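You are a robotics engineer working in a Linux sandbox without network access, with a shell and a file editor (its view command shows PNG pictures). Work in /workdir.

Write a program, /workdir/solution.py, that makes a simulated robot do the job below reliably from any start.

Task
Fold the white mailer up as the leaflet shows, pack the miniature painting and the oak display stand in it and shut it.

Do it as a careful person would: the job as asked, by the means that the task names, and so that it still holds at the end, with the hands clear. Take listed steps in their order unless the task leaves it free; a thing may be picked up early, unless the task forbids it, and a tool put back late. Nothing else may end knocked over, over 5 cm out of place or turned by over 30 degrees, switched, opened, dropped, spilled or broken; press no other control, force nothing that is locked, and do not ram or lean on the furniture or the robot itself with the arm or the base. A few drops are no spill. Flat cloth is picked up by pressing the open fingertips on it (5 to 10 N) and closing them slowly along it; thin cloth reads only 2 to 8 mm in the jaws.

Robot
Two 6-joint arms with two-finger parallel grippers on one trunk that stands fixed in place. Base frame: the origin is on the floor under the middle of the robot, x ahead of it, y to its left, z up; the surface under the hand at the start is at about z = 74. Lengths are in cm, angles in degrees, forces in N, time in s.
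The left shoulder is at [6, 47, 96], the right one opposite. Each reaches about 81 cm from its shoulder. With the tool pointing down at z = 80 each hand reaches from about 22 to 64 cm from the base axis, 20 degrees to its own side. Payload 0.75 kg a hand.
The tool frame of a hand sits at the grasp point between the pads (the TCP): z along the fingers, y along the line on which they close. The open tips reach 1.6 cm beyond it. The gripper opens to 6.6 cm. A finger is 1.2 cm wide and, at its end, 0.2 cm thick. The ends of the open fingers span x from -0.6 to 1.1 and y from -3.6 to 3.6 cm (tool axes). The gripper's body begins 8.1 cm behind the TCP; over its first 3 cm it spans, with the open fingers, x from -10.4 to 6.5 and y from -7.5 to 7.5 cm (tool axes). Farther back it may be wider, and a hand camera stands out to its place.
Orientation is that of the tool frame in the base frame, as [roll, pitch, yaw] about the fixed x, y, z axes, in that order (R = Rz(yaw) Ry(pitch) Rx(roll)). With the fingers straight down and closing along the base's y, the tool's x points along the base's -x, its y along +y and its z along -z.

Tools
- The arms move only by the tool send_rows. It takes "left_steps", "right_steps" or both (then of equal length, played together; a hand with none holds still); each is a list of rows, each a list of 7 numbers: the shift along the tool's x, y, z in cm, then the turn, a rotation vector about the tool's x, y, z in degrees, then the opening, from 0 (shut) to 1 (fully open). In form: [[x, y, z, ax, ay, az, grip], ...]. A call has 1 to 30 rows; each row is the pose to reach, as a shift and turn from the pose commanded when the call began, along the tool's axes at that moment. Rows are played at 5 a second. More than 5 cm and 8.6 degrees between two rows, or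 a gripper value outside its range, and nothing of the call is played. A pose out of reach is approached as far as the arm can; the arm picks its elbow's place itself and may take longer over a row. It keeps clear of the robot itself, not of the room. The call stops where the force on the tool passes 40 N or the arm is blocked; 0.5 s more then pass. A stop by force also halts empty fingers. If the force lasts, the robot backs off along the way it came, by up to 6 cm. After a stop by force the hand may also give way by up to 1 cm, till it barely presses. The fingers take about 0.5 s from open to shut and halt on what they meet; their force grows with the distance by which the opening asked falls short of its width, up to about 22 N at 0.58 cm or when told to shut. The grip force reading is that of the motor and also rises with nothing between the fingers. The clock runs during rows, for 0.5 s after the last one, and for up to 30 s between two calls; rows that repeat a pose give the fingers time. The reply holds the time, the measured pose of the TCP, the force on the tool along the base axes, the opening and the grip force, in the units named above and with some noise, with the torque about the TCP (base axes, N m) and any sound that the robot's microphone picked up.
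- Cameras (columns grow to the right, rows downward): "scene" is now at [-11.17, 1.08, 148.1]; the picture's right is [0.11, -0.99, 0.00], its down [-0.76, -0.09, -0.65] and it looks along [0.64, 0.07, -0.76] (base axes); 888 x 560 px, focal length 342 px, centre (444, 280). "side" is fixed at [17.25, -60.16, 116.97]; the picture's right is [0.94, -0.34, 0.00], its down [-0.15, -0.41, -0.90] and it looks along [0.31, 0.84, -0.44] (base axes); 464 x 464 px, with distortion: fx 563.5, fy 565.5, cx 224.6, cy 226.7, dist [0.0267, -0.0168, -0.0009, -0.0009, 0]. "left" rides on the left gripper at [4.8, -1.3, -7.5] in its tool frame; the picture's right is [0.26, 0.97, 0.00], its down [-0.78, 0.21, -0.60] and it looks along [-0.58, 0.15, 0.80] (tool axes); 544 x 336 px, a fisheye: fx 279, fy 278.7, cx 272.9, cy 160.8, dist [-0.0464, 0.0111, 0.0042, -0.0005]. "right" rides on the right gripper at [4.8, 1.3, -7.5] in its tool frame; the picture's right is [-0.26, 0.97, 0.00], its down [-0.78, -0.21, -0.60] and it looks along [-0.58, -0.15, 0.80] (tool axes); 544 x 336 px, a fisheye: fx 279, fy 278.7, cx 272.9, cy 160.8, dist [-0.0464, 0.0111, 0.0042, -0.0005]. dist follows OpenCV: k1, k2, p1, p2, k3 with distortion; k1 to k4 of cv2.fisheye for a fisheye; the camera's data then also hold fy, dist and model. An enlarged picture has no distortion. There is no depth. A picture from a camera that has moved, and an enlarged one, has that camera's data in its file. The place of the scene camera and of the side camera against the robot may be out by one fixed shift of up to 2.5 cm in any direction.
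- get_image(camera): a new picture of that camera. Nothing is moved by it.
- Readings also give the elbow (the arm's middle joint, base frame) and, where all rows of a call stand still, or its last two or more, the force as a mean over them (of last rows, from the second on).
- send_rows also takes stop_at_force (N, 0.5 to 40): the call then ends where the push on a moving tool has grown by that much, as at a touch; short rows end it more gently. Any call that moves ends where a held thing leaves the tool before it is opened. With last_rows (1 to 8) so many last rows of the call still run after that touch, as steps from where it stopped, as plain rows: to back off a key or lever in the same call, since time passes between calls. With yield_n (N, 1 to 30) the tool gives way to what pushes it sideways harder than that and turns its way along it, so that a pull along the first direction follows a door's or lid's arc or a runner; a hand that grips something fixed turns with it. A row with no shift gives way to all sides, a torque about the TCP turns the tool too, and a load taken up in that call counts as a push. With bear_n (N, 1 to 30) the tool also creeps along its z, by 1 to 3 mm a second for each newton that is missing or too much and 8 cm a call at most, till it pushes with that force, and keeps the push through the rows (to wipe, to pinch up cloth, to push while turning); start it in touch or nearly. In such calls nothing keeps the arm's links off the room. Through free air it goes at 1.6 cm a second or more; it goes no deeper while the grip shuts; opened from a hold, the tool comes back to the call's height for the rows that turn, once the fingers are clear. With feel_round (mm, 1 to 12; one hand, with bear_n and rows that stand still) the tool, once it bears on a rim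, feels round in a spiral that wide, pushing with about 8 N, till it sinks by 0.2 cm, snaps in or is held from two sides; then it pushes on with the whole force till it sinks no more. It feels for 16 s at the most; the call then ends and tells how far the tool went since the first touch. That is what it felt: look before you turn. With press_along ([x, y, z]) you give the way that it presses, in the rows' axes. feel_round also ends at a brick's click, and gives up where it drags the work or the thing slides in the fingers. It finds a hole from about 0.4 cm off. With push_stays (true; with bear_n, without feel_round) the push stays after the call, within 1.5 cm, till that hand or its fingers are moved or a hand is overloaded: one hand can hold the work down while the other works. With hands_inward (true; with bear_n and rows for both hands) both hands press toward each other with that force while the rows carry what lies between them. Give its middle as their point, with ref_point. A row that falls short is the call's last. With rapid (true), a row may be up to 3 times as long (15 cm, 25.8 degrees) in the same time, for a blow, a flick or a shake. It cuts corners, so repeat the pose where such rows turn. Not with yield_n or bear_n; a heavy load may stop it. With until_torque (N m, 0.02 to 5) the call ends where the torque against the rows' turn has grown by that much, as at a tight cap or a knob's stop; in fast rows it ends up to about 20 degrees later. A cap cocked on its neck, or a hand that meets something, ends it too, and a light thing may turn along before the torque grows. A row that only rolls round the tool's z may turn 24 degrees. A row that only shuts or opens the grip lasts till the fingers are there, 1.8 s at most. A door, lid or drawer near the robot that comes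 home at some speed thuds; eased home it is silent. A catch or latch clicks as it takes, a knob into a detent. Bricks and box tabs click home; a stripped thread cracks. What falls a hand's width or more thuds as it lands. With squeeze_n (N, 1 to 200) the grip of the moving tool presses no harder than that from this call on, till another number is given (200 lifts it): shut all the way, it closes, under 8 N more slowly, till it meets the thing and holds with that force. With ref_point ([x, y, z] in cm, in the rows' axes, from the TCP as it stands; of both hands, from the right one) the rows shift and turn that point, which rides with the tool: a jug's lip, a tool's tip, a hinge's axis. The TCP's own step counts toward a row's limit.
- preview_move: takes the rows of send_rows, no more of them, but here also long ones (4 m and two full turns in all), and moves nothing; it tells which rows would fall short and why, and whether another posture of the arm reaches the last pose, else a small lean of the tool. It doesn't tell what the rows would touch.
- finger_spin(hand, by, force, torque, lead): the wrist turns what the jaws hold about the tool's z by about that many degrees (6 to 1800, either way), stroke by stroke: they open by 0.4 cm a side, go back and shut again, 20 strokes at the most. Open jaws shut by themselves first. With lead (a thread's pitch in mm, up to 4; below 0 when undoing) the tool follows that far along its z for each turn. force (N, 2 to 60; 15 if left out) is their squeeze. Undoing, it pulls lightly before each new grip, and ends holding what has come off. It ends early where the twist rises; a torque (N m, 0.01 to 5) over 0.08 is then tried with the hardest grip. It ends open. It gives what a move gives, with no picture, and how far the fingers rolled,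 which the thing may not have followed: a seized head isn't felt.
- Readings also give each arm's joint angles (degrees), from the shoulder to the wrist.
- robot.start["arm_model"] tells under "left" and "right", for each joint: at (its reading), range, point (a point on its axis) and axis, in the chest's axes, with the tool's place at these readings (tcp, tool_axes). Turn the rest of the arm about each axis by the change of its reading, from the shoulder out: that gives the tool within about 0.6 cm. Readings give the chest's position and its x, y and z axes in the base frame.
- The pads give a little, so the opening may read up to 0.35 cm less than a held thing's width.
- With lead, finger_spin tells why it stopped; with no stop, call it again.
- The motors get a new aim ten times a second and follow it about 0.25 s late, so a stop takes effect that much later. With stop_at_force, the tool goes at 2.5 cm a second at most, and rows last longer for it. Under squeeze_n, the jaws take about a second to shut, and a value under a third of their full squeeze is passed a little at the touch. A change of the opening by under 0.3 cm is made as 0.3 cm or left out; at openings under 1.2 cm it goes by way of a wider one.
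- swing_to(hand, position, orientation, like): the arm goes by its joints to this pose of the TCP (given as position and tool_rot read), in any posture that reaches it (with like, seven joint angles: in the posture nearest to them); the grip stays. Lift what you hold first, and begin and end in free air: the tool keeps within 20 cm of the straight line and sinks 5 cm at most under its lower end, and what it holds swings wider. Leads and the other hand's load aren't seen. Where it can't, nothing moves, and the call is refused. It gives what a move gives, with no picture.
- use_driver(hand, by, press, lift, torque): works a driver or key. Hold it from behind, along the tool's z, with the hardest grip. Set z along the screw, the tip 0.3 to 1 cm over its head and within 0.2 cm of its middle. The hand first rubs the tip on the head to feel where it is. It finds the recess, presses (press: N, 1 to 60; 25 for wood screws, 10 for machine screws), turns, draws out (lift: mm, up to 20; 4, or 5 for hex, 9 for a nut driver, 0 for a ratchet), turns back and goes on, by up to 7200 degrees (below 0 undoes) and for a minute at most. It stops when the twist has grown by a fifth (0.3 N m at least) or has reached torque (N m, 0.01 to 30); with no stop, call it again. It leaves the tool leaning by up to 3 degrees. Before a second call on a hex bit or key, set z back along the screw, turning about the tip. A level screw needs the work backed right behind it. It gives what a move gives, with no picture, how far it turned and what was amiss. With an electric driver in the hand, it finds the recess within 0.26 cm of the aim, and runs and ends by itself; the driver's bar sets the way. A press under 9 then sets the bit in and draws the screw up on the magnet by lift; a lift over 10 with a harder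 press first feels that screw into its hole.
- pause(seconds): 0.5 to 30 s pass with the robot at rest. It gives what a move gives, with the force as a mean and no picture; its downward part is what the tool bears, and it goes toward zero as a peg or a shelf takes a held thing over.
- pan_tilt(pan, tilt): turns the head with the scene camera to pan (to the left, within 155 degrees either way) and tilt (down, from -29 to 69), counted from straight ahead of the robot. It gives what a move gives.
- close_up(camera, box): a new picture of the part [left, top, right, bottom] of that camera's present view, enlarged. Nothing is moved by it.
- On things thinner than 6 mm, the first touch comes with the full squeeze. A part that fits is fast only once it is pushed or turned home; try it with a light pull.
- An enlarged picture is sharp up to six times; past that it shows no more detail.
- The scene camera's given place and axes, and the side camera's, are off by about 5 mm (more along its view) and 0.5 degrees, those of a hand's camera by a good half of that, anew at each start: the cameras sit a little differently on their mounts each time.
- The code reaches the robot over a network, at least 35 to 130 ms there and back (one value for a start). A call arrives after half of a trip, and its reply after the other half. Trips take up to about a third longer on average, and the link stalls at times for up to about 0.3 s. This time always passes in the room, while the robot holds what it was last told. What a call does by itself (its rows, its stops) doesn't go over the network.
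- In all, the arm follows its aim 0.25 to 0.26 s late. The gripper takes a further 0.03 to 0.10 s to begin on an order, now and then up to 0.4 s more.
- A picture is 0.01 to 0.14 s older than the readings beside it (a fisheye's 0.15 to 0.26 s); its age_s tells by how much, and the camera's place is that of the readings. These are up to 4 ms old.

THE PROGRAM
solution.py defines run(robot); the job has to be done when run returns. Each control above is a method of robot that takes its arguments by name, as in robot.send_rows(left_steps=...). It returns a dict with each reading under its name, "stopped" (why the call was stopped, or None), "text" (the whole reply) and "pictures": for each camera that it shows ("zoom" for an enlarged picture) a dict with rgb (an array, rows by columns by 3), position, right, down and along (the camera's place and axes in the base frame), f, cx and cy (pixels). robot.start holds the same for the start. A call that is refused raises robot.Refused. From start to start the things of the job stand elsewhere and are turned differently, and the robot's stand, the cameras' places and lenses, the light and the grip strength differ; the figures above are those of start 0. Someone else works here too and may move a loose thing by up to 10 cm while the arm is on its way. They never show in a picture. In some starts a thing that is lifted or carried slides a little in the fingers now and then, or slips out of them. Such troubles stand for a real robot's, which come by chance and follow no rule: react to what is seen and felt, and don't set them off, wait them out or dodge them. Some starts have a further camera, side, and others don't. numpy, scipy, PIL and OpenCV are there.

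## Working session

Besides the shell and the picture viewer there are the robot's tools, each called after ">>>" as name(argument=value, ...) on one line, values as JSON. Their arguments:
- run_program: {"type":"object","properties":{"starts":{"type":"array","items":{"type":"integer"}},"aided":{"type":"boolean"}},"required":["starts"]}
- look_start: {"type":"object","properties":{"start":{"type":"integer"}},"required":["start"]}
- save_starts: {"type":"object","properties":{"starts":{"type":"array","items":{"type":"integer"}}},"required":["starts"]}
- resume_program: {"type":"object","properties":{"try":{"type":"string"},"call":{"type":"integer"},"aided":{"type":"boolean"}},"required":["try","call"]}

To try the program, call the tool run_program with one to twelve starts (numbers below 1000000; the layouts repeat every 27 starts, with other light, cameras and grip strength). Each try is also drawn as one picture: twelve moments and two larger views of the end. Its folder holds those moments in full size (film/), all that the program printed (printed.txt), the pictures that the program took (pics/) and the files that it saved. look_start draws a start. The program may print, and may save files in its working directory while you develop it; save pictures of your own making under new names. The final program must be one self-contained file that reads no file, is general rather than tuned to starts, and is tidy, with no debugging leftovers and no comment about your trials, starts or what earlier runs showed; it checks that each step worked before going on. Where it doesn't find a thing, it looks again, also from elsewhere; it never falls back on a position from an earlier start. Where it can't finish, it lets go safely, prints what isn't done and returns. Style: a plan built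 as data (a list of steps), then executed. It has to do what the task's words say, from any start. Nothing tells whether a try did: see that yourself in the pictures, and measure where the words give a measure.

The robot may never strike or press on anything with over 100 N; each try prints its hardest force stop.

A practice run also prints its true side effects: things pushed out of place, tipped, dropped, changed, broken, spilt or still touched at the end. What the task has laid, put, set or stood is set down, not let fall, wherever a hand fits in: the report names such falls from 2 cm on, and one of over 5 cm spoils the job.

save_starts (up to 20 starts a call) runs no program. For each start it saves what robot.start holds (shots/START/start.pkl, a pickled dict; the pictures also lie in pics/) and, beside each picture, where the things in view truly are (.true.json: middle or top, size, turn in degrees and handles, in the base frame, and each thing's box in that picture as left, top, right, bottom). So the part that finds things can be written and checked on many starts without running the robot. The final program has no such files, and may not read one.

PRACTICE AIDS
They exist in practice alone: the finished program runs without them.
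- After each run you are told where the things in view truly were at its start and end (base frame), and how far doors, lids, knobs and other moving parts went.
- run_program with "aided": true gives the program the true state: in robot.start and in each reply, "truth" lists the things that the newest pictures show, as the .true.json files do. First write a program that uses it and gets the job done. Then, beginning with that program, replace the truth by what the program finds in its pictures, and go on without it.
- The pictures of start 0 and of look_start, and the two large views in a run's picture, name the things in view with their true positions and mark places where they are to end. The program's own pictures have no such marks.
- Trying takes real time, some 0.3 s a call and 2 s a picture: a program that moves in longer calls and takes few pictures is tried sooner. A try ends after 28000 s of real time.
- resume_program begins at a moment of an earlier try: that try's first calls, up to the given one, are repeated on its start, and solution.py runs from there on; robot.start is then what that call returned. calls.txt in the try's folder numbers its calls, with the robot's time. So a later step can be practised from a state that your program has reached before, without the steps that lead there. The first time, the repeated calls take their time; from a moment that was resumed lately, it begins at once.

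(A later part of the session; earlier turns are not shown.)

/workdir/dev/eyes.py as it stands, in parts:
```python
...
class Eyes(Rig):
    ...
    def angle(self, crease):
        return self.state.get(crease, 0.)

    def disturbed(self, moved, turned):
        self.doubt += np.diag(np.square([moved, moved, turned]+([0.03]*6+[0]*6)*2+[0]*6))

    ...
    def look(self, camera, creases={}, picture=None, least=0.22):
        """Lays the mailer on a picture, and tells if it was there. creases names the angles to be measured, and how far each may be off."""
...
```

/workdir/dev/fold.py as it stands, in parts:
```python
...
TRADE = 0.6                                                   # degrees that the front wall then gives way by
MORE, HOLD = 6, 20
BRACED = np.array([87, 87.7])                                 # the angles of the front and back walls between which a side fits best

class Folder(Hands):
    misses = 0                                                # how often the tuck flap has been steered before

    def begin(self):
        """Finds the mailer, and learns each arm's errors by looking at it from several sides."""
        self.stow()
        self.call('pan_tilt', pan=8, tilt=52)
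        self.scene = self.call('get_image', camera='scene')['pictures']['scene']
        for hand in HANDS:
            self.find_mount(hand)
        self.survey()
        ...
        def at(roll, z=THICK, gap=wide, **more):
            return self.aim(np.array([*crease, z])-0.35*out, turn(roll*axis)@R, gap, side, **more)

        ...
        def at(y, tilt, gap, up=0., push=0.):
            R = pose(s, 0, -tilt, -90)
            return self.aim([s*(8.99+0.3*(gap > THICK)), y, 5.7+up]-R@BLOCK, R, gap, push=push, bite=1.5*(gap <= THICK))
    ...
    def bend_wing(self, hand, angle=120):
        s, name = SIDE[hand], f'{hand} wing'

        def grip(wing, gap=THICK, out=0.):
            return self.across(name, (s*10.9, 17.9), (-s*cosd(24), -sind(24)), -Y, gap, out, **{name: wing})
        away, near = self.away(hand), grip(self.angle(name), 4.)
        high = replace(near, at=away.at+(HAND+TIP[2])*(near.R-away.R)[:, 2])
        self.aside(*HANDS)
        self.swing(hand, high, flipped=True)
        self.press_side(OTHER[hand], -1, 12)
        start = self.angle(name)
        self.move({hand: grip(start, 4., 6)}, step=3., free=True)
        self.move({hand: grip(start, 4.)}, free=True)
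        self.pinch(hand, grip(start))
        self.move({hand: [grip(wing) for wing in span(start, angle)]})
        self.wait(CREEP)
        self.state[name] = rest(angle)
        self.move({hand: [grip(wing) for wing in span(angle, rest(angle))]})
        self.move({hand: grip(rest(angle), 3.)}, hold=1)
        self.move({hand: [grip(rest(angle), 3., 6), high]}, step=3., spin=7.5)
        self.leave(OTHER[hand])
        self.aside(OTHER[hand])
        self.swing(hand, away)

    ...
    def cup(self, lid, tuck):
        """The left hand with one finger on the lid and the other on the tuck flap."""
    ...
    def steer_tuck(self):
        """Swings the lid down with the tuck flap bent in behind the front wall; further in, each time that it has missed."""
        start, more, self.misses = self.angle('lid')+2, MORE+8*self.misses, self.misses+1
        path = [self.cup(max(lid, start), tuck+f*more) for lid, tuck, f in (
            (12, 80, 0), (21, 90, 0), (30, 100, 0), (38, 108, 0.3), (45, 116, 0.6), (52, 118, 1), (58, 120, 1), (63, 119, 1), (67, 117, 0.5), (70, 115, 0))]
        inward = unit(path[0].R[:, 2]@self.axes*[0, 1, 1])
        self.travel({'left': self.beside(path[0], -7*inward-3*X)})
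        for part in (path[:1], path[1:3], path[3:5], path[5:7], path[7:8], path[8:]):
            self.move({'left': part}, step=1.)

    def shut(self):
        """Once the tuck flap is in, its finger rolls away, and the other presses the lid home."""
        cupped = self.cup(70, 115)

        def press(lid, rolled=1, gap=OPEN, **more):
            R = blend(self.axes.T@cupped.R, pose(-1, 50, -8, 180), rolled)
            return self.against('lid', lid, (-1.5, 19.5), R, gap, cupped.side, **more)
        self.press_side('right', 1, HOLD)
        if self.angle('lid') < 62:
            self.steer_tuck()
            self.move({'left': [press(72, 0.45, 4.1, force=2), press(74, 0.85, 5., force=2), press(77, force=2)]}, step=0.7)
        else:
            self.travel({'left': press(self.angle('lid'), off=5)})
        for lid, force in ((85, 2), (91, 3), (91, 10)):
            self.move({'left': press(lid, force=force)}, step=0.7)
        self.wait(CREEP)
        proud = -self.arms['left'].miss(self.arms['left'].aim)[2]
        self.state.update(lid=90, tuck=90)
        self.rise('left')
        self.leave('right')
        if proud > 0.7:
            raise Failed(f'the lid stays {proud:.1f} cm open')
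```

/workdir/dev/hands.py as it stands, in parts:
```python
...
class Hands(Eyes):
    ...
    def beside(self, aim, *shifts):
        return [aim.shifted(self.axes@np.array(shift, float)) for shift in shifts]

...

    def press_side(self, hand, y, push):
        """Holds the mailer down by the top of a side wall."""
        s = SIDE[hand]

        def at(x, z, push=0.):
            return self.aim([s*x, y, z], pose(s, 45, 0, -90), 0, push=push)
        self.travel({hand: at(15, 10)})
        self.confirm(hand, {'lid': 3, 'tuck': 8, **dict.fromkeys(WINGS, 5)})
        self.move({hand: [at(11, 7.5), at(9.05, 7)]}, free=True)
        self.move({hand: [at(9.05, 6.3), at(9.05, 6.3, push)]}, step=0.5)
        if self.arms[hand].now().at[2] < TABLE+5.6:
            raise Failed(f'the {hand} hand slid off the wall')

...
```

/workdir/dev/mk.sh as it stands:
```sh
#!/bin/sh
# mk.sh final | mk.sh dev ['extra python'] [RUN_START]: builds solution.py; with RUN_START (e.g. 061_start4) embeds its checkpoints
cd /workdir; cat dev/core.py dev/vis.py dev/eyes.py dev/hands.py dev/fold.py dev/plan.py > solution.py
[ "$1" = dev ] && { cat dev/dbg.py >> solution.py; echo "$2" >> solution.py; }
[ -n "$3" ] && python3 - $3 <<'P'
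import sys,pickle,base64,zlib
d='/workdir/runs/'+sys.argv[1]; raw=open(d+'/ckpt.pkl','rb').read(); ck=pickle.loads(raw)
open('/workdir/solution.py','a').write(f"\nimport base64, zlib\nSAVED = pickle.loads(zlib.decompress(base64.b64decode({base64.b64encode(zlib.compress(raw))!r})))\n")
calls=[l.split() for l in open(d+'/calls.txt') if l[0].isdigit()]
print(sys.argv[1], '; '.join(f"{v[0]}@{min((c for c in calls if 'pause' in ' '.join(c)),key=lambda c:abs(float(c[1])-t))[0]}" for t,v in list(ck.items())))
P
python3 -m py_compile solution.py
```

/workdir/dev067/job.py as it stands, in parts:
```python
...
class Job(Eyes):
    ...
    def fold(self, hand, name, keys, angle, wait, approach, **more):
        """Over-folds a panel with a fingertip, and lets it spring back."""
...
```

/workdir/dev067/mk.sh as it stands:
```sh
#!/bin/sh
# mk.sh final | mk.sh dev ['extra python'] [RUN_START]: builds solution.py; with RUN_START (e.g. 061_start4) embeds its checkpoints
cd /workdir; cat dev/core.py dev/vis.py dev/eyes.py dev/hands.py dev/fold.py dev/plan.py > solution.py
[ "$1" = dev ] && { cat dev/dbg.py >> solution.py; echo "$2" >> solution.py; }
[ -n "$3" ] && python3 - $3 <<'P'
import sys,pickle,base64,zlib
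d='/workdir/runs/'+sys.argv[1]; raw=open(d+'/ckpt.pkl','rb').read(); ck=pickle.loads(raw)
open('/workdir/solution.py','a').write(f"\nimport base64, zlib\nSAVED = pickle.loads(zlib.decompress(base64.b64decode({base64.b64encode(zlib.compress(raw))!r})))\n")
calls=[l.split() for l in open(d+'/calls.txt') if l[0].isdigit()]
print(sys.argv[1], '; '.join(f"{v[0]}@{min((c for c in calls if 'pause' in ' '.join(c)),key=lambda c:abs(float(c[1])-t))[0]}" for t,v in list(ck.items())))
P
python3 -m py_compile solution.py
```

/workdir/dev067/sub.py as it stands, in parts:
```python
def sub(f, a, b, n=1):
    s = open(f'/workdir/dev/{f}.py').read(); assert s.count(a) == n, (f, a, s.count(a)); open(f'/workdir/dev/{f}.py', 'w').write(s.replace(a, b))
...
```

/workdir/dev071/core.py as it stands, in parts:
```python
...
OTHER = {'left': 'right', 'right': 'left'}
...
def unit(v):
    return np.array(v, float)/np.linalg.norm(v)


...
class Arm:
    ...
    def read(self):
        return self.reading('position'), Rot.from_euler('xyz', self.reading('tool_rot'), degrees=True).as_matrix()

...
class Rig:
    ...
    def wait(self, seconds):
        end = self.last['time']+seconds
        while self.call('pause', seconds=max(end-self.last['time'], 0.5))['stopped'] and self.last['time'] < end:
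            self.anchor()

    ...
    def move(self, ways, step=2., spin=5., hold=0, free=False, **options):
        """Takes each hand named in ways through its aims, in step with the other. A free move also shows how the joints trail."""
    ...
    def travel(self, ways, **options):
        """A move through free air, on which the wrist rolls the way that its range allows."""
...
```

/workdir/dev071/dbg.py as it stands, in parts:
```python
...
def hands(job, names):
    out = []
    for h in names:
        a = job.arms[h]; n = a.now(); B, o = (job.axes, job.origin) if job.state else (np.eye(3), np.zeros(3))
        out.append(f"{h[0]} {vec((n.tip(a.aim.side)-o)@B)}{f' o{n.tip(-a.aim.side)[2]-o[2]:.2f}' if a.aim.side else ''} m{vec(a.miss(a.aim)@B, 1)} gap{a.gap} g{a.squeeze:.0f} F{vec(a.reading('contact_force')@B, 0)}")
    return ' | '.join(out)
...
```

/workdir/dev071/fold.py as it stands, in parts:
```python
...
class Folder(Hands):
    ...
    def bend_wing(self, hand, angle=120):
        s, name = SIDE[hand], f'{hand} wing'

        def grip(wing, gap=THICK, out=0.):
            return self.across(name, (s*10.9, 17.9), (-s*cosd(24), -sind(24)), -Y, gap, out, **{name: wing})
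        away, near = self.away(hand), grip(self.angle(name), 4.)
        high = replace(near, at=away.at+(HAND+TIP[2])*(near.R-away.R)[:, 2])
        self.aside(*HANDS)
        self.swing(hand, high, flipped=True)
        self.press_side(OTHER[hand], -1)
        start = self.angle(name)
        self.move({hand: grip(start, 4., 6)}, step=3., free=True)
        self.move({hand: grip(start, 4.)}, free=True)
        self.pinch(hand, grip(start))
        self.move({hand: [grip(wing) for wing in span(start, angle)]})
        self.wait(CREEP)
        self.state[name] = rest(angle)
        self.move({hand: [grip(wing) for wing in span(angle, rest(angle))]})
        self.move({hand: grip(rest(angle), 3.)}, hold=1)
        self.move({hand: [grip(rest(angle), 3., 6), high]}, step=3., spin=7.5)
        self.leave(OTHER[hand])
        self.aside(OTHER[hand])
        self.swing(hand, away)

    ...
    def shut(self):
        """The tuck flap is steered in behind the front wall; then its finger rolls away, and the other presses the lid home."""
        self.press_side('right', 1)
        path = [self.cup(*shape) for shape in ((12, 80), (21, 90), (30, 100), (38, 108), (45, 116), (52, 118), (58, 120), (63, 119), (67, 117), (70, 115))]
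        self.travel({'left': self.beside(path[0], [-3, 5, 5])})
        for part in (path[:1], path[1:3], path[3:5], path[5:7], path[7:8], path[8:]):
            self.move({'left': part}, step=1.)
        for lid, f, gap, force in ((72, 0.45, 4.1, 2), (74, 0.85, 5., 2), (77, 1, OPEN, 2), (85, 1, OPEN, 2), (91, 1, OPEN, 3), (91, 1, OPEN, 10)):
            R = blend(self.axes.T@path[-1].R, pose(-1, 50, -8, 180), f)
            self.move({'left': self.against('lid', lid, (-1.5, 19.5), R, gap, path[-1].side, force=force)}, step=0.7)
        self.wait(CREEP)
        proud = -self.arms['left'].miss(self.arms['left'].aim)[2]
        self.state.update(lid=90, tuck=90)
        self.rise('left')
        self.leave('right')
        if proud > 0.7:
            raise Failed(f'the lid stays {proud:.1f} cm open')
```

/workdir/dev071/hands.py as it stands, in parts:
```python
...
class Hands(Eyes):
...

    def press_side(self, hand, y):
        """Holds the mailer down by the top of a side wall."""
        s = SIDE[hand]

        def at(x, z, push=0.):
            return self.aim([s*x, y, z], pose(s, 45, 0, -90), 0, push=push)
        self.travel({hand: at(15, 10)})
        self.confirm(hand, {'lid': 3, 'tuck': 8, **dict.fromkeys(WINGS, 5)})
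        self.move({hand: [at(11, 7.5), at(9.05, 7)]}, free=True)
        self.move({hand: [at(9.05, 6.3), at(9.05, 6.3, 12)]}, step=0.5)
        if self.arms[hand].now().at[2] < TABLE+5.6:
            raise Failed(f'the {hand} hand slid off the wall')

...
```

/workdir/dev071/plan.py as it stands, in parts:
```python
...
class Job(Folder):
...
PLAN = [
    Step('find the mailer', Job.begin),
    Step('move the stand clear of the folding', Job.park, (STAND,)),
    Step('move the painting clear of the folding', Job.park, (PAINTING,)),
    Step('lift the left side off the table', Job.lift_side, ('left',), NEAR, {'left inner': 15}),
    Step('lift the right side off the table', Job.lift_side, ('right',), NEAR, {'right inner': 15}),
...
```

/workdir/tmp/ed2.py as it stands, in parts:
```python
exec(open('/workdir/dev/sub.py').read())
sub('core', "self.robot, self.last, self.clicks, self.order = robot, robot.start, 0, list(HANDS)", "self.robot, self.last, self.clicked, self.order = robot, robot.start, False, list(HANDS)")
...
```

```bash
cd /workdir && python3 - <<'P'
exec(open('dev/sub.py').read())
sub('dev/fold.py', "MORE, HOLD = 6, 20\n", "BEND = 8                                                      # degrees that the tuck flap is bent further on each try, as the mailer gives way\n")
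sub('dev/fold.py', "self.press_side(OTHER[hand], -1, 12)", "self.press_side(OTHER[hand], -1)")
sub('dev/fold.py', "self.press_side('right', 1, HOLD)", "self.press_side('right', 1)")
sub('dev/fold.py', "    misses = 0                                                # how often the tuck flap has been steered before\n", "    steered = 0                                               # how often the tuck flap has been steered\n")
sub('dev/fold.py', "        start, more, self.misses = self.angle('lid')+2, MORE+8*self.misses, self.misses+1\n", "        self.steered += 1\n        start, more = self.angle('lid')+2, BEND*min(self.steered, 3)\n")
sub('dev/hands.py', "def press_side(self, hand, y, push):", "def press_side(self, hand, y):")
sub('dev/hands.py', "at(9.05, 6.3, push)]}", "at(9.05, 6.3, 12)]}")
P
cat dev/sub.py; grep -n "BEND\|steered" dev/*.py | grep -v "job\|e[0-9]"; 
sh dev/mk.sh dev 'PLAN[24].do=lambda j:(globals().update(BEND=8 if j.steered else -38), Job.shut(j), j.wait(10))' 068_start27 | cut -c1-300; cat runs/075_start27/log.txt | cut -c1-200 | head -40
```

```text
def sub(f, a, b, n=1):
    s = open(f'/workdir/dev/{f}.py').read(); assert s.count(a) == n, (f, a, s.count(a)); open(f'/workdir/dev/{f}.py', 'w').write(s.replace(a, b))
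def swap(f, first, last, new):
    s = open(f'/workdir/dev/{f}.py').read(); a = s.index(first); b = s.index(last, a+1); open(f'/workdir/dev/{f}.py', 'w').write(s[:a]+new+s[b:])
dev/fold.py:11:    misses = 0                                                # how often the tuck flap has been steered before
dev/vis.py:6:BENDS = ((1, 23), (8, 35), (20, 48), (34, 70), (46, 55))      # how the top and inner creases of an open side may stand
dev/vis.py:279:        shapes = [dict(zip(family(name), angles)) for angles in [LOCKED]+[(outer, *bend) for outer in range(0, 76, 3) for bend in BENDS]]
068_start27 0@1; 1@45; 2@68; 3@91; 4@122; 5@143; 6@174; 7@214; 8@259; 9@275; 10@300; 11@335; 12@356; 13@380; 14@404; 15@453; 16@454; 17@502; 18@535; 19@568; 20@591; 21@614; 22@637; 23@658; 24@679; 25@706
resumed 1317.5 1317.5
== 24 shut the lid t=1318
1322 press_side:6 r 15.09,0.97,9.94 m-0.1,0.0,0.1 gap0.0 g0 F8,-10,5 box 38.0,4.6,-90 b=90 f=90 Lin=99 Lout=90 Ltop=80 LW=93 Rin=99 Rout=90 Rtop=80 RW=97 tuck=50 painting 38.5,7.5,75.2,0 stand 39.1,1.
  look#1 right ok 35 0.32 err 0.13,0.01,-0.04,0.09,-0.11,-0.31 at 37.94,4.32,-90.21 off -0.1,-0.3,-0.2 lid=0/-1 tuck=46/50 LW=93/93 RW=99/97
1325 press_side:8 r 8.98,1.00,7.03 m0.1,-0.0,-0.0 gap0.0 g0 F9,-10,5 LbE=90 LfE=90
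1327 press_side:9 r 8.94,0.99,6.30 m0.1,0.0,0.0 gap0.0 g0 F2,-2,23 
1332 steer_tuck:6 l -4.46,9.01,19.45 o22.64 m-0.0,-0.1,-0.1 gap5.06 g0 F-9,-18,0 Rin=92 Rtop=88
1334 steer_tuck:8 l -1.52,4.66,14.39 o17.62 m0.0,-0.2,-0.5 gap5.08 g1 F1,5,8 lid=10 Rtop=90 tuck=71
1336 steer_tuck:8 l -1.36,2.14,13.45 o14.42 m-0.1,-0.1,-0.3 gap4.56 g1 F7,13,-3 lid=28 Rin=85 Rtop=95 tuck=96 stand 39.1,1.5,75.1,180
1338 steer_tuck:8 l -1.34,0.22,12.14 o12.17 m-0.2,0.2,-0.1 gap4.56 g1 F9,11,-5 lid=43 tuck=93
1339 steer_tuck:8 l -1.35,-0.96,10.83 o10.18 m-0.2,0.1,-0.1 gap4.85 g2 F2,3,6 lid=56 tuck=84
1341 steer_tuck:8 l -1.37,-1.20,10.18 o9.11 m-0.1,0.0,-0.1 gap5.17 g0 F2,3,6 lid=62 tuck=81
1342 steer_tuck:8 l -1.04,-2.63,9.57 o7.36 m-0.5,1.0,-0.4 gap3.86 g2 F-2,-5,12 box 38.1,4.6,-91 f=91 lid=72 tuck=90
1345 shut:10 l -1.55,-2.01,8.03 o7.46 m0.1,0.0,0.3 gap6.59 g0 F-3,-2,-6 lid=78 tuck=53
1346 shut:14 l -1.40,-2.21,7.31 o6.74 m-0.1,-0.0,-0.0 gap6.59 g0 F3,4,7 lid=84
1347 shut:14 l -1.27,-2.19,6.96 o6.32 m-0.2,-0.1,-0.5 gap6.59 g0 F-6,-5,13 lid=86 tuck=44
1348 shut:14 l -1.24,-2.16,6.91 o6.29 m-0.3,-0.1,-0.4 gap6.59 g0 F4,3,17 tuck=38
  wait tuck=32
1365 rise:2 l -1.40,-2.16,13.68 o13.13 m-0.1,-0.1,0.3 gap6.59 g0 F-1,-1,-8 lid=54 tuck=43
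1367 leave:2 r 16.28,0.87,9.93 m-0.2,0.1,0.4 gap0.0 g0 F-9,11,-8 box 38.0,-4.2,-91 tilt12 painting 38.5,-1.1,76.5,-1 tilt12 stand 39.0,-7.0,77.8,180 tilt12
  wait box 37.9,-4.6,-91 tilt14 painting 38.4,-1.5,76.7,-1 tilt14 stand 38.9,-7.3,78.1,180 tilt14
1402 aside:3 l -26.65,-1.89,18.87 m-0.0,-0.1,0.1 gap6.59 g0 F0,-0,-9 | r 31.25,-2.00,18.88 m0.1,0.2,0.1 gap6.57 g0 F-5,11,-4 box 37.8,-26.7,-59 tilt47 lid=14 RW=140 painting 34.6,-23.0,78.2,42 tilt47 
  look#2 scene NO 2 0.01 err 1.41,1.41,-0.01,-0.02,-0.06,-0.98 at 38.05,4.32,-90.07 off 0.3,31.0,-32.1 f=88/91 b=90/89 lid=39/14
  look#4 scene NO 0 0.00 err -2.85,7.22,0.01,-0.05,-0.02,6.18 at 13.60,-12.90,-88.21 off -15.6,29.2,0.8 f=88/91 b=90/89 lid=26/6
  look#6 scene NO 5 0.03 err 0.02,0.00,0.00,-0.00,0.00,-0.03 at 40.87,-3.75,-67.40 off 11.7,38.4,21.6 f=88/91 b=90/89 lid=41/6
  look#8 scene NO 1 0.01 err -3.65,-1.98,-0.03,0.02,0.01,-13.80 at 20.75,15.99,-67.90 off -19.4,45.1,-1.9 f=88/90 b=90/89 lid=30/14
# Try 1 to shut the lid: the mailer cannot be found
  look#9 scene NO 1 0.01 err -0.00,-0.00,-0.00,0.00,-0.00,-0.00 at 19.70,16.14,-62.04 off -20.5,45.0,3.0 f=88/90 b=90/89 lid=32/14
  look#11 scene NO 25 0.12 err -0.12,-0.09,-0.00,-0.00,-0.00,1.02 at 13.60,-4.20,-89.21 off -12.9,20.5,-17.2 f=88/90 b=90/89 lid=0/26
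  look#13 scene NO 6 0.03 err -11.99,-1.84,0.03,-0.01,-0.02,5.42 at 42.22,-3.40,-64.87 off 15.7,21.3,7.1 f=88/90 b=90/89 lid=40/26
  look#15 scene NO 4 0.02 err -20.34,-3.49,0.02,-0.00,-0.03,14.91 at 37.89,5.61,-115.73 off 11.4,30.3,-43.7 f=88/90 b=90/89 lid=37/26
# Try 2 to shut the lid: the mailer cannot be found
  look#16 scene NO 2 0.01 err 0.01,-0.00,0.00,-0.00,0.00,0.01 at 39.81,-0.18,-104.26 off 13.3,24.5,-32.3 f=88/90 b=90/89 lid=43/26
  look#18 scene NO 25 0.12 err 0.02,0.15,-0.00,-0.00,-0.00,0.05 at 13.60,-4.30,-90.21 off -12.9,20.4,-18.2 f=88/90 b=90/89 lid=0/26
  look#20 scene NO 22 0.12 err 10.06,6.60,-0.00,0.02,-0.01,-53.99 at 42.35,-5.27,-60.37 off 15.8,19.4,11.6 f=88/90 b=90/89 lid=38/26
  look#22 scene NO 2 0.02 err 0.01,-0.00,0.00,0.00,-0.00,-0.11 at 39.75,-0.11,-104.13 off 13.2,24.6,-32.1 f=88/90 b=90/89 lid=41/26
# Try 3 to shut the lid: the mailer cannot be found
  look#23 scene NO 2 0.02 err 0.01,-0.00,0.00,0.00,-0.00,-0.12 at 39.75,-0.11,-104.13 off 13.3,24.6,-32.1 f=88/90 b=90/89 lid=41/26
  look#25 scene NO 24 0.11 err 0.03,-0.07,-0.00,0.00,-0.00,0.02 at 13.60,-4.20,-90.21 off -12.9,20.5,-18.2 f=88/90 b=90/89 lid=0/26
  look#27 scene NO 5 0.03 err 0.00,-0.01,0.00,0.00,-0.00,-0.09 at 42.36,-5.23,-60.16 off 15.9,19.5,11.8 f=88/90 b=90/89 lid=38/26Traceback (most recent call last):
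  File "<stdin>", line 2, in <module>
  File "<string>", line 2, in sub
FileNotFoundError: [Errno 2] No such file or directory: '/workdir/dev/dev/fold.py.py'
```

```bash
cd /workdir && python3 - <<'P'
exec(open('dev/sub.py').read())
sub('fold', "MORE, HOLD = 6, 20\n", "OVERBEND = 8                                                  # degrees more for the tuck flap on each try, since the mailer gives way\n")
sub('fold', "self.press_side(OTHER[hand], -1, 12)", "self.press_side(OTHER[hand], -1)")
sub('fold', "self.press_side('right', 1, HOLD)", "self.press_side('right', 1)")
sub('fold', "    misses = 0                                                # how often the tuck flap has been steered before\n", "    steered = 0                                               # how often the tuck flap has been steered\n")
sub('fold', "        start, more, self.misses = self.angle('lid')+2, MORE+8*self.misses, self.misses+1\n", "        self.steered += 1\n        start, more = self.angle('lid')+2, OVERBEND*min(self.steered, 3)\n")
sub('hands', "def press_side(self, hand, y, push):", "def press_side(self, hand, y):")
sub('hands', "at(9.05, 6.3, push)]}", "at(9.05, 6.3, 12)]}")
P
grep -n "OVERBEND\|steered" dev/fold.py
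sh dev/mk.sh dev 'PLAN[24].do=lambda j:(globals().update(OVERBEND=8 if j.steered else -38), Job.shut(j), j.wait(10))' 068_start27 | cut -c1-300
```

```text
6:OVERBEND = 8                                                  # degrees more for the tuck flap on each try, since the mailer gives way
11:    steered = 0                                               # how often the tuck flap has been steered
404:        self.steered += 1
405:        start, more = self.angle('lid')+2, OVERBEND*min(self.steered, 3)
068_start27 0@1; 1@45; 2@68; 3@91; 4@122; 5@143; 6@174; 7@214; 8@259; 9@275; 10@300; 11@335; 12@356; 13@380; 14@404; 15@453; 16@454; 17@502; 18@535; 19@568; 20@591; 21@614; 22@637; 23@658; 24@679; 25@706
```

>>> resume_program(try="068_start27", call=679, aided=true)

```text
start 27: the program ran to its end; ended at 1622 s after 156 calls; force stops 0; side effects: none; picture: runs/076_start27/film.png
truly, at the start (base frame, cm): white mailer middle [28.0, 10.6, 74.1], turned -113.0 degrees; miniature painting middle [29.4, 47.2, 74.9], turned 117.0 degrees; white mailer inside top [28.4, 10.4, 74.3], turned -113.0 degrees; oak display stand middle [42.0, -13.7, 74.8], turned 179.0 degrees; white mailer right back ear middle [31.4, -3.3, 74.1], turned to 0.0 degrees (shut 90.0, open 0.0); white mailer right outer wall middle [23.3, -0.7, 74.1], turned to -0.0 degrees (shut 90.0, open 0.0); white mailer right wall top middle [22.0, -3.8, 74.1], turned to 0.0 degrees (shut 90.0, open 0.0); white mailer right inner wall middle [20.7, -6.7, 74.1], turned to 0.0 degrees (shut 90.0, open 0.0); white mailer back wall middle [36.0, 7.3, 74.1], turned to -0.0 degrees (shut 90.0, open 0.0); white mailer right lid wing middle [39.8, -5.6, 74.1], turned to 0.0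 degrees (shut 90.0, open 0.0); white mailer right front ear middle [15.8, 3.3, 74.1], turned to -0.0 degrees (shut 90.0, open 0.0); white mailer lid middle [43.8, 4.0, 74.1], turned to -0.0 degrees (shut 90.0, open 0.0); white mailer front wall middle [20.1, 13.9, 74.1], turned to 0.0 degrees (shut 90.0, open 0.0); white mailer left inner wall middle [35.3, 27.9, 74.1], turned to 0.0 degrees (shut 90.0, open 0.0); white mailer left wall top middle [34.1, 25.0, 74.1], turned to 0.0 degrees (shut 90.0, open 0.0); white mailer left back ear middle [40.3, 17.9, 74.1], turned to 0.0 degrees (shut 90.0, open 0.0)
truly, at the end (base frame, cm): white mailer middle [38.6, 4.7, 74.1], turned -93.0 degrees; miniature painting middle [39.1, 7.6, 75.2], turned -3.0 degrees; oak display stand middle [39.4, 1.6, 75.1], turned 177.0 degrees; white mailer left lid wing middle [38.8, 12.8, 81.5], turned to 93.0 degrees (shut 90.0, open 0.0); white mailer left wall top middle [39.1, 13.7, 80.1], turned to 79.9 degrees (shut 90.0, open 0.0); white mailer left outer wall middle [39.2, 14.1, 77.1], turned to 89.6 degrees (shut 90.0, open 0.0); white mailer left front ear middle [36.0, 13.9, 76.9], turned to 89.5 degrees (shut 90.0, open 0.0); white mailer left inner wall middle [39.1, 13.3, 77.3], turned to 99.3 degrees (shut 90.0, open 0.0); white mailer right wall top middle [38.1, -4.3, 80.1], turned to 82.3 degrees (shut 90.0, open 0.0); white mailer right lid wing middle [37.9, -3.2, 81.5], turned to 97.3 degrees (shut 90.0, open 0.0); white mailer right outer wall middle [38.1, -4.6, 77.1], turned to 89.6 degrees (shut 90.0, open 0.0); white mailer tuck flap middle [32.6, 5.1, 86.0], turned to 41.9 degrees (shut 90.0, open 0.0); white mailer right inner wall middle [38.1, -3.9, 77.2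], turned to 96.9 degrees (shut 90.0, open 0.0); white mailer right front ear middle [35.0, -4.1, 76.9], turned to 89.5 degrees (shut 90.0, open 0.0); white mailer lid middle [39.7, 4.7, 83.2], turned to 54.3 degrees (shut 90.0, open 0.0); paint rag middle [48.6, -54.8, 92.3], its own corners [[48.4, -56.4, 91.4], [41.8, -64.9, 91.1], [35.6, -49.0, 91.6], [59.3, -46.1, 91.3]], 49% lying open
truly, parts that move: white mailer right back ear turns from 90 (shut) to 0 (open) degrees: 0 at the start, 0 to 0 on the way, 0 at the end; white mailer right outer wall turns from 90 (shut) to 0 (open) degrees: -0 at the start, -0 to 90.1 on the way, 89.6 at the end; white mailer right wall top turns from 90 (shut) to 0 (open) degrees: 0 at the start, 0 to 82.3 on the way, 82.3 at the end; white mailer right inner wall turns from 90 (shut) to 0 (open) degrees: 0 at the start, 0 to 99 on the way, 96.9 at the end; white mailer back wall turns from 90 (shut) to 0 (open) degrees: -0 at the start, -0 to 91.3 on the way, 91 at the end; white mailer right lid wing turns from 90 (shut) to 0 (open) degrees: 0 at the start, 0 to 97.4 on the way, 97.3 at the end; white mailer right front ear turns from 90 (shut) to 0 (open) degrees: -0 at the start, -0 to 89.6 on the way, 89.5 at the end; white mailer lid turns from 90 (shut) to 0 (open) degrees: -0 at the start, -0.8 to 87.3 on the way, 54.3 at the end
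Try 1 to shut the lid: the lid is at 53 degrees
Try 2 to shut the lid: the lid stays 0.8 cm open
Try 3 to shut the lid: the lid stays 0.8 cm open
Try 4 to shut the lid: the lid stays 0.8 cm open
Try 5 to shut the lid: the lid stays 0.8 cm open
Not done: 24 shut the lid
```

```bash
cd /workdir && cut -c1-190 runs/076_start27/log.txt | head -64; ls runs/076_start27/film runs/076_start27/pics | head -50
```

```text
resumed 1317.5 1317.5
== 24 shut the lid t=1318
1322 press_side:6 r 15.09,0.97,9.94 m-0.1,0.0,0.1 gap0.0 g0 F8,-10,5 box 38.0,4.6,-90 b=90 f=90 Lin=99 Lout=90 Ltop=80 LW=93 Rin=99 Rout=90 Rtop=80 RW=97 tuck=50 painting 38.5,7.5,75.2,0 sta
  look#1 right ok 35 0.32 err 0.13,0.01,-0.04,0.09,-0.11,-0.31 at 37.94,4.32,-90.21 off -0.1,-0.3,-0.2 lid=0/-1 tuck=46/50 LW=93/93 RW=99/97
1325 press_side:8 r 9.01,0.97,7.03 m0.0,0.0,-0.0 gap0.0 g0 F9,-9,4 LbE=90 LfE=90
1327 press_side:9 r 8.97,1.02,6.33 m0.1,-0.0,-0.0 gap0.0 g0 F1,-1,13 
1332 steer_tuck:7 l -4.45,8.96,19.47 o22.68 m-0.1,-0.0,-0.1 gap5.06 g0 F-8,-18,2 
1334 steer_tuck:9 l -1.51,4.66,14.42 o17.64 m0.0,-0.2,-0.5 gap5.08 g0 F1,6,7 lid=11 tuck=70
1336 steer_tuck:9 l -1.38,2.21,13.54 o14.48 m-0.1,-0.1,-0.4 gap4.56 g1 F7,12,-2 lid=28 tuck=96
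1338 steer_tuck:9 l -1.33,0.16,12.15 o12.17 m-0.2,0.2,-0.1 gap4.54 g0 F9,10,-5 lid=44 tuck=92
1340 steer_tuck:9 l -1.30,-0.96,10.83 o10.19 m-0.2,0.1,-0.1 gap4.94 g1 F2,4,7 lid=56 tuck=82
1340 steer_tuck:9 l -1.28,-1.36,10.30 o9.26 m-0.2,0.2,-0.2 gap4.94 g1 F3,4,7 lid=61
1342 steer_tuck:9 l -1.31,-2.20,9.43 o7.35 m-0.2,0.5,-0.3 gap3.59 g4 F1,-1,8 box 38.7,4.6,-94 f=91 lid=71 tuck=92 painting 39.2,7.5,75.2,-3 stand 39.5,1.5,75.1,177
1345 shut:10 l -1.58,-2.00,8.01 o7.45 m0.1,0.0,0.4 gap6.59 g0 F-3,-2,-5 lid=80 tuck=53
1346 shut:14 l -1.45,-2.20,7.31 o6.74 m-0.1,-0.0,-0.0 gap6.59 g0 F3,3,6 lid=85
1347 shut:14 l -1.31,-2.18,6.99 o6.36 m-0.2,-0.1,-0.5 gap6.59 g0 F-8,-6,14 lid=86 tuck=42
1348 shut:14 l -1.26,-2.18,6.95 o6.34 m-0.2,-0.1,-0.5 gap6.59 g0 F1,3,18 tuck=38
  wait tuck=30
1364 rise:2 l -1.39,-2.21,13.68 o13.13 m-0.1,-0.1,0.3 gap6.59 g0 F-1,-1,-10 lid=54 tuck=41
1366 leave:2 r 16.19,0.93,10.08 m-0.1,0.1,0.2 gap0.0 g0 F-8,11,-8 
  wait 
1382 aside:3 l -26.70,-1.84,18.86 m0.0,-0.2,0.1 gap6.59 g0 F1,-0,-11 | r 31.19,-1.97,18.97 m0.1,0.1,0.0 gap6.57 g0 F-6,13,-2 
  look#2 scene ok 147 0.62 err 0.19,0.06,0.00,-0.00,-0.00,-0.55 at 38.67,4.26,-93.71 off -0.0,-0.3,0.3 f=90/91 b=93/91 lid=90/54
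# Try 1 to shut the lid: the lid is at 53 degrees
  look#3 scene ok 150 0.63 err -0.01,-0.03,0.00,-0.00,-0.00,0.06 at 38.68,4.26,-93.75 off -0.0,-0.3,0.3 f=90/91 b=93/91 lid=90/54
1389 press_side:6 r 15.12,0.98,10.05 m-0.1,0.0,-0.0 gap0.0 g0 F8,-9,5 RfE=90
  look#4 right ok 55 0.87 err -0.15,-0.01,0.00,0.03,-0.04,-0.07 at 38.76,4.27,-93.65 off 0.1,-0.3,0.4 lid=52/54 tuck=90/41 LW=93/93 RW=99/97
1392 press_side:8 r 8.91,1.08,6.95 m0.1,-0.1,0.0 gap0.0 g0 F10,-9,4 
1393 press_side:9 r 8.89,1.14,6.32 m0.2,-0.1,-0.0 gap0.0 g0 F-2,-0,11 
1398 steer_tuck:7 l -4.71,-1.89,17.77 o17.25 m0.2,0.1,-0.0 gap5.1 g0 F-8,-11,2 
1400 steer_tuck:9 l -1.45,-1.19,10.73 o10.20 m-0.0,0.1,0.0 gap5.1 g0 F-8,-10,6 lid=67 tuck=46
1401 steer_tuck:9 l -1.47,-1.35,10.53 o9.38 m-0.0,0.2,0.2 gap4.43 g0 F5,8,-5 lid=74
1402 steer_tuck:9 l -1.40,-1.38,10.86 o9.34 m-0.1,0.2,-0.2 gap3.34 g0 F3,3,7 lid=76
1403 steer_tuck:9 l -1.34,-1.62,10.36 o8.72 m-0.2,0.1,-0.2 gap2.83 g0 F3,4,6 lid=80
1404 steer_tuck:9 l -1.31,-1.90,9.85 o8.04 m-0.2,0.1,-0.3 gap2.81 g0 F3,5,6 lid=84
1405 steer_tuck:9 l -1.37,-1.81,9.65 o7.41 m-0.1,-0.4,-0.9 gap3.57 g0 F2,5,11 lid=86 tuck=43
1408 shut:10 l -1.44,-2.65,7.54 o6.99 m-0.1,0.2,0.4 gap6.57 g1 F-2,-1,-6 box 38.6,4.7,-93 lid=82 tuck=48
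1409 shut:14 l -1.35,-2.63,7.02 o6.44 m-0.1,0.0,-0.2 gap6.57 g0 F1,1,9 lid=86
1410 shut:14 l -1.12,-2.43,6.94 o6.28 m-0.4,-0.2,-0.9 gap6.59 g0 F-7,-7,16 tuck=41
1411 shut:14 l -1.12,-2.40,6.85 o6.17 m-0.4,-0.2,-0.8 gap6.59 g0 F1,1,22 tuck=36
  wait tuck=29
1428 rise:2 l -1.44,-2.56,13.96 o13.38 m-0.1,-0.1,0.0 gap6.57 g0 F-1,-1,-9 lid=54 tuck=42
1430 leave:2 r 16.06,1.01,10.12 m-0.0,-0.0,0.2 gap0.0 g0 F-9,11,-8 
# Try 2 to shut the lid: the lid stays 0.8 cm open
1431 withdraw:5 r 16.07,1.06,10.20 m-0.0,-0.1,-0.1 gap0.0 g0 F-3,3,1 
1432 withdraw:11 r 20.81,1.10,15.43 m0.2,-0.1,0.1 gap0.0 g0 F-8,12,-6 
1433 withdraw:11 r 21.02,1.04,15.45 m-0.0,-0.0,0.1 gap0.0 g0 F-7,12,-5 
1434 withdraw:11 r 21.07,1.01,19.46 m-0.1,0.0,0.1 gap0.0 g0 F-0,1,-10 
1437 withdraw:5 l -1.15,-5.80,13.99 m0.0,0.0,0.1 gap6.57 g0 F-3,-2,-2 
1438 withdraw:11 l -6.50,-6.39,18.95 m0.0,-0.0,0.1 gap6.57 g0 F9,11,-5 
1439 withdraw:11 l -6.57,-6.42,19.03 m0.1,0.0,-0.0 gap6.57 g0 F2,4,-4 
1441 withdraw:11 l -20.83,-6.41,23.29 m-0.2,0.0,-0.3 gap6.57 g0 F3,10,-4 
  look#5 scene ok 152 0.64 err 0.01,0.02,-0.00,-0.00,-0.00,-0.03 at 38.55,4.32,-93.12 off -0.0,-0.4,-0.1 f=90/91 b=93/91 lid=90/54
1448 press_side:6 r 15.09,1.25,9.95 m-0.1,-0.2,0.1 gap0.0 g0 F7,-9,5 
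  look#6 right ok 55 0.82 err -0.14,-0.04,0.02,0.05,-0.04,-0.05 at 38.63,4.35,-93.02 off 0.0,-0.3,-0.0 lid=52/54 tuck=90/42 LW=93/93 RW=99/97
1451 press_side:8 r 9.20,1.05,7.01 m-0.1,-0.0,-0.0 gap0.0 g0 F10,-9,5 
1452 press_side:9 r 9.14,1.08,6.32 m-0.1,-0.1,-0.0 gap0.0 g0 F-1,0,12 
1457 steer_tuck:7 l -4.57,-1.72,17.83 o17.31 m0.1,-0.0,-0.1 gap5.06 g0 F-9,-10,2 
1459 steer_tuck:9 l -1.42,-1.06,10.74 o10.27 m-0.1,-0.0,0.0 gap5.06 g0 F-9,-10,6 lid=67 tuck=46
1460 steer_tuck:9 l -1.44,-1.11,10.55 o9.44 m-0.1,0.0,0.2 gap4.41 g0 F5,8,-4 lid=74
1461 steer_tuck:9 l -1.37,-1.24,10.81 o9.33 m-0.1,0.1,-0.1 gap3.07 g0 F1,3,6 box 38.7,4.7,-94 lid=76 Rtop=82
1462 steer_tuck:9 l -1.37,-1.62,10.21 o8.77 m-0.1,0.2,-0.0 gap2.31 g0 F4,3,6 lid=81
1463 steer_tuck:9 l -1.38,-1.97,9.58 o7.99 m-0.1,0.2,-0.0 gap2.31 g0 F4,4,6 lid=86
1465 steer_tuck:9 l -1.41,-1.70,9.56 o7.32 m-0.1,-0.5,-0.8 gap3.57 g0 F-5,-4,8 tuck=37
runs/076_start27/film:
00_1315s.png
01_1315s.png
02_1386s.png
03_1386s.png
04_1386s.png
05_1459s.png
06_1459s.png
07_1546s.png
08_1546s.png
09_1546s.png
10_1622s.png
11_1622s.png

runs/076_start27/pics:
746_right.json
746_right.png
765_zoom.json
765_zoom.png
768_zoom.json
768_zoom.png
774_right.json
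774_right.png
801_zoom.json
801_zoom.png
806_right.json
806_right.png
834_zoom.json
834_zoom.png
839_right.json
839_right.png
867_zoom.json
867_zoom.png
872_right.json
872_right.png
899_zoom.json
899_zoom.png
```

View /workdir/runs/076_start27/pics/765_zoom.png

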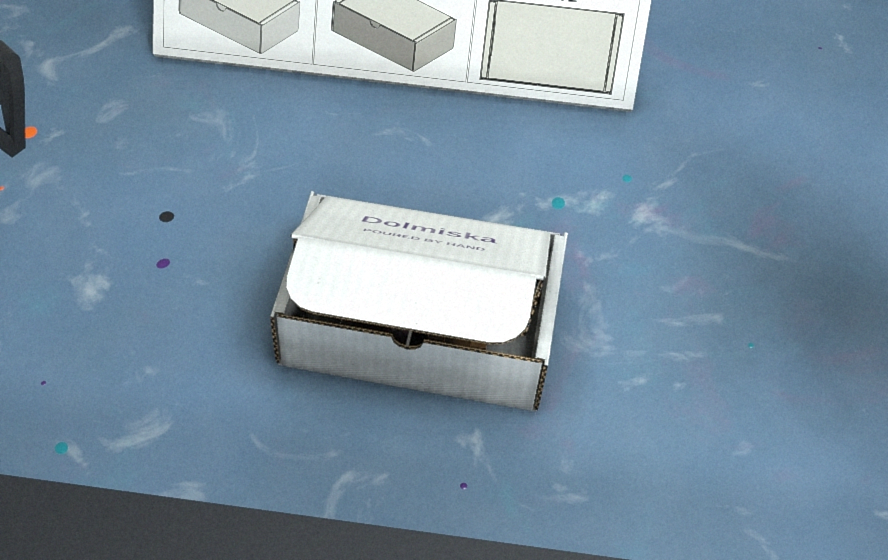

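View /workdir/runs/076_start27/pics/774_right.png

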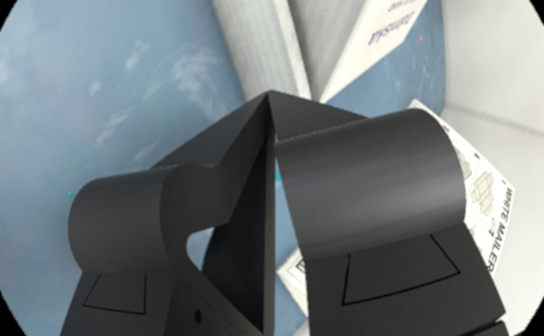

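```bash
cd /workdir
cat > tmp/x077.py <<'P'
def steer_tuck(self):
    path = [self.cup(lid, tuck) for lid, tuck in ((12, 80), (21, 90), (30, 100), (38, 108), (45, 114), (52, 114), (52, 122), (52, 130), (52, 138), (58, 140), (63, 139), (67, 127), (70, 115))]
    inward = unit(path[0].R[:, 2]@self.axes*[0, 1, 1])
    self.travel({'left': self.beside(path[0], -7*inward-3*X)})
    for i, part in enumerate((path[:1], path[1:3], path[3:6], path[6:7], path[7:8], path[8:9], path[9:10], path[10:11], path[11:])):
        self.move({'left': part}, step=1.)
        if 2 <= i <= 5:
            keep = dict(self.state); self.state.update(lid=52, tuck=112); self.disturbed(0.5, 2)
            self.look('scene', {'lid': 3, 'tuck': 10}); self.state = keep
Job.steer_tuck = steer_tuck
PLAN[24].do=lambda j:(Job.shut(j), j.wait(30))
TRIES=1
P
sh dev/mk.sh dev "$(cat tmp/x077.py)" 068_start27 | cut -c1-100; sed -n 1,140p dev/vis.py
```

```text
068_start27 0@1; 1@45; 2@68; 3@91; 4@122; 5@143; 6@174; 7@214; 8@259; 9@275; 10@300; 11@335; 12@356;

# ---------------------------------------------------------------- the mailer's shape
THICK = 0.3
RANGE = {'front': 96, 'back': 96, 'lid': 94}                  # how far a crease can stand folded, if not 120
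LOCKED = (90, 80, 100)                                        # the outer, top and inner creases of a locked side
BENDS = ((1, 23), (8, 35), (20, 48), (34, 70), (46, 55))      # how the top and inner creases of an open side may stand


def cut_panels():
    """name: (parent, point on the crease, way out from the crease, cut edges), all in the flat blank's frame."""
    def arc(cx, cy, r, a, b, n=5):
        return [(cx+r*cosd(t), cy+r*sind(t)) for t in np.linspace(a, b, n)]
    ear = [(8.97, 5.95), (13.75, 5.95), (14.1, 6.3), (14.1, 9.75), (11.6, 11.2), (8.97, 11.37)]
    inner = [(15.92, 5.4), (21.4, 5.07), (21.4, 4.05), (21.7, 3.95), (21.7, 2.0), (21.4, 1.9)]
    wing = [(8.18, 11.85), (9, 12), (10, 12.45), (11, 13.35), (12, 14.7), (13.1, 16.4), (13.1, 20.1), (8.18, 21.82)]
    tuck = [(7.7, 22.5), *arc(5.6, 25.7, 2.1, 0, 90)]
    panels = {
        'floor': (None, (0, 0), (0, 0), [[(-9.32, -5.65)], [(9.32, -5.65)], [(9.32, 5.65)], [(-9.32, 5.65)]]),
        'front': ('floor', (0, -5.65), (0, -1),
                  [[(8.97, -5.65)], [(8.97, -11.55), *arc(0, -11.55, 1.2, 0, 180), (-8.97, -11.55)], [(-8.97, -5.65)]]),
        'back': ('floor', (0, 5.65), (0, 1), [[(8.97, 5.65)], [(8.97, 11.55)], [(-8.97, 11.55)], [(-8.97, 5.65)]]),
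        'lid': ('back', (0, 11.55), (0, 1), [[(8.18, 11.55)], [(8.18, 22.5)], [(-8.18, 22.5)], [(-8.18, 11.55)]]),
        'tuck': ('lid', (0, 22.5), (0, 1), [tuck+[(-x, y) for x, y in tuck[::-1]]])}
    for side, s in SIDE.items():
        for name, parent, crease, cuts in (
                ('front ear', 'front', 8.99, [[(x, -y) for x, y in ear]]),
                ('back ear', 'back', 8.99, [ear]),
                ('outer', 'floor', 9.32, [[(9.32, 5.8), (15.22, 5.8)], [(15.22, -5.8), (9.32, -5.8)]]),
                ('top', f'{side} outer', 15.22, [[(15.22, 5.4), (15.92, 5.4)], [(15.92, -5.4), (15.22, -5.4)]]),
                ('inner', f'{side} top', 15.92, [inner+[(x, -y) for x, y in inner[::-1]]]),
                ('wing', 'lid', 8.18, [wing])):
            panels[f'{side} {name}'] = (parent, (s*crease, 0), (s, 0), [[(s*x, y) for x, y in cut] for cut in cuts])
    return panels


PANELS = cut_panels()
OUTLINES = {name: np.array([p for cut in cuts for p in cut], float) for name, (_, _, _, cuts) in PANELS.items()}


def rim(name, spacing=0.5):
    """Points along a panel's cut edges, and the way out of the panel at each."""
    x, y = OUTLINES[name].T
    sense = np.sign(np.sum(x*np.roll(y, -1)-y*np.roll(x, -1)))
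    points = []
    for cut in PANELS[name][3]:
        for a, b in zip(np.array(cut[:-1]), np.array(cut[1:])):
            n, d = int(round(np.linalg.norm(b-a)/spacing)), unit(b-a)
            points += [(*(a+(b-a)*(i+0.5)/n), sense*d[1], -sense*d[0]) for i in range(n)]
    return np.array(points).reshape(-1, 4)


def crease_line(name, spacing=0.5):
    """Points along the crease by which a panel hangs on its parent."""
    _, at, way, _ = PANELS[name]
    corners = OUTLINES[name][np.abs((OUTLINES[name]-at)@way) < 0.1]
    return np.linspace(corners.min(0), corners.max(0), int(np.ptp(corners, axis=0).max()/spacing))[1:-1]


RIMS = {name: rim(name) for name in PANELS}
CREASES = {name: crease_line(name) for name in PANELS if PANELS[name][0]}


def family(name):
    """A panel and all that hang on it."""
    return [name]+[n for child in PANELS if PANELS[child][0] == name for n in family(child)]


def placed(state):
    """Axes and origin of every panel, for a state with x, y, yaw and the creases' angles."""
    panels = {'floor': (rot('z', state['yaw']), np.array([state['x'], state['y'], TABLE+THICK/2]))}
    for name, (parent, at, way, _) in PANELS.items():
        if parent:
            (R, p), at, a = panels[parent], np.array([*at, 0.]), state.get(name, 0.)
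            K = np.array([[0, 0, -way[0]], [0, 0, -way[1]], [way[0], way[1], 0]])
            fold = np.eye(3)+sind(a)*K+(1-cosd(a))*K@K
            panels[name] = (R@fold, p+R@(at-fold@at))
    return panels


def over(name, points):
    """Which points, given in a panel's own frame, lie over it."""
    a, b, x, y = OUTLINES[name], np.roll(OUTLINES[name], -1, 0), points[:, :1], points[:, 1:2]
    dx, dy = (b-a).T
    crossing = ((a[:, 1] > y) != (b[:, 1] > y)) & (x < a[:, 0]+(y-a[:, 1])*dx/np.where(dy, dy, 1))
    return crossing.sum(1) % 2 == 1


def hidden(points, eye, panels, dark):
    """Which edge points the eye cannot make out: a panel hides them, or they are not dark and have a white panel behind them."""
    out = np.zeros(len(points), bool)
    for name, (R, p) in panels.items():
        a, b = (eye-p)@R, (points-p)@R
        t = a[2]/(a[2]-b[:, 2]+1e-9)
        out |= over(name, a+t[:, None]*(b-a)) & (t > 0) & ((t < 1) | ~dark) & (np.abs(b[:, 2]) > THICK)
    return out


# ---------------------------------------------------------------- pictures
class View:
    """A picture, with its camera turned about pivot and shifted from the place that is given for it."""

    def __init__(self, picture, pivot=np.zeros(3), shift=np.zeros(3), R=np.eye(3)):
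        self.rgb = np.asarray(picture['rgb'])[..., :3].astype(np.float32)
        self.pivot = pivot+shift
        self.at = self.pivot+R@(np.array(picture['position'], float)-pivot)
        self.axes = R@Rot.from_matrix(np.column_stack([picture[k] for k in ('right', 'down', 'along')])).as_matrix()
        self.f = np.array([picture['f'], picture.get('fy') or picture['f']], float)
        self.centre = np.array([picture['cx'], picture['cy']], float)
        self.fisheye = picture['dist'] if 'fish' in str(picture.get('model')) else None

    def pose(self, state):
        """The camera's place and axes, with the further errors that state may hold."""
        error = np.array([state.get(k, 0.) for k in CAMERA])
        R = turn(error[3:])
        return self.pivot+error[:3]+R@(self.at-self.pivot), R@self.axes

    def pixels(self, points, state={}):
        at, axes = self.pose(state)
        v = (np.asarray(points, float)-at)@axes
        if self.fisheye is None:
            scale = 1/np.maximum(v[..., 2], 1e-3)
        else:
            r = np.hypot(v[..., 0], v[..., 1])+1e-9
            t = np.arctan2(r, v[..., 2])
            scale = t*(1+sum(k*t**(2*i+2) for i, k in enumerate(self.fisheye)))/r
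        return v[..., :2]*scale[..., None]*self.f+self.centre

    def inside(self, px, margin=3):
        return np.all((px > margin) & (px < np.array(self.rgb.shape[1::-1])-margin), axis=-1)

    @cached_property
    def whiteness(self):
        return cv2.GaussianBlur(self.rgb[..., [0, 2]].min(2), (0, 0), 0.8)

    @cached_property
    def lit(self):
        """Low where the dark robot is in the way."""
        return cv2.dilate(cv2.GaussianBlur(self.rgb.max(2), (0, 0), 1.5), np.ones((7, 7), np.uint8))

    def darkness(self):
```

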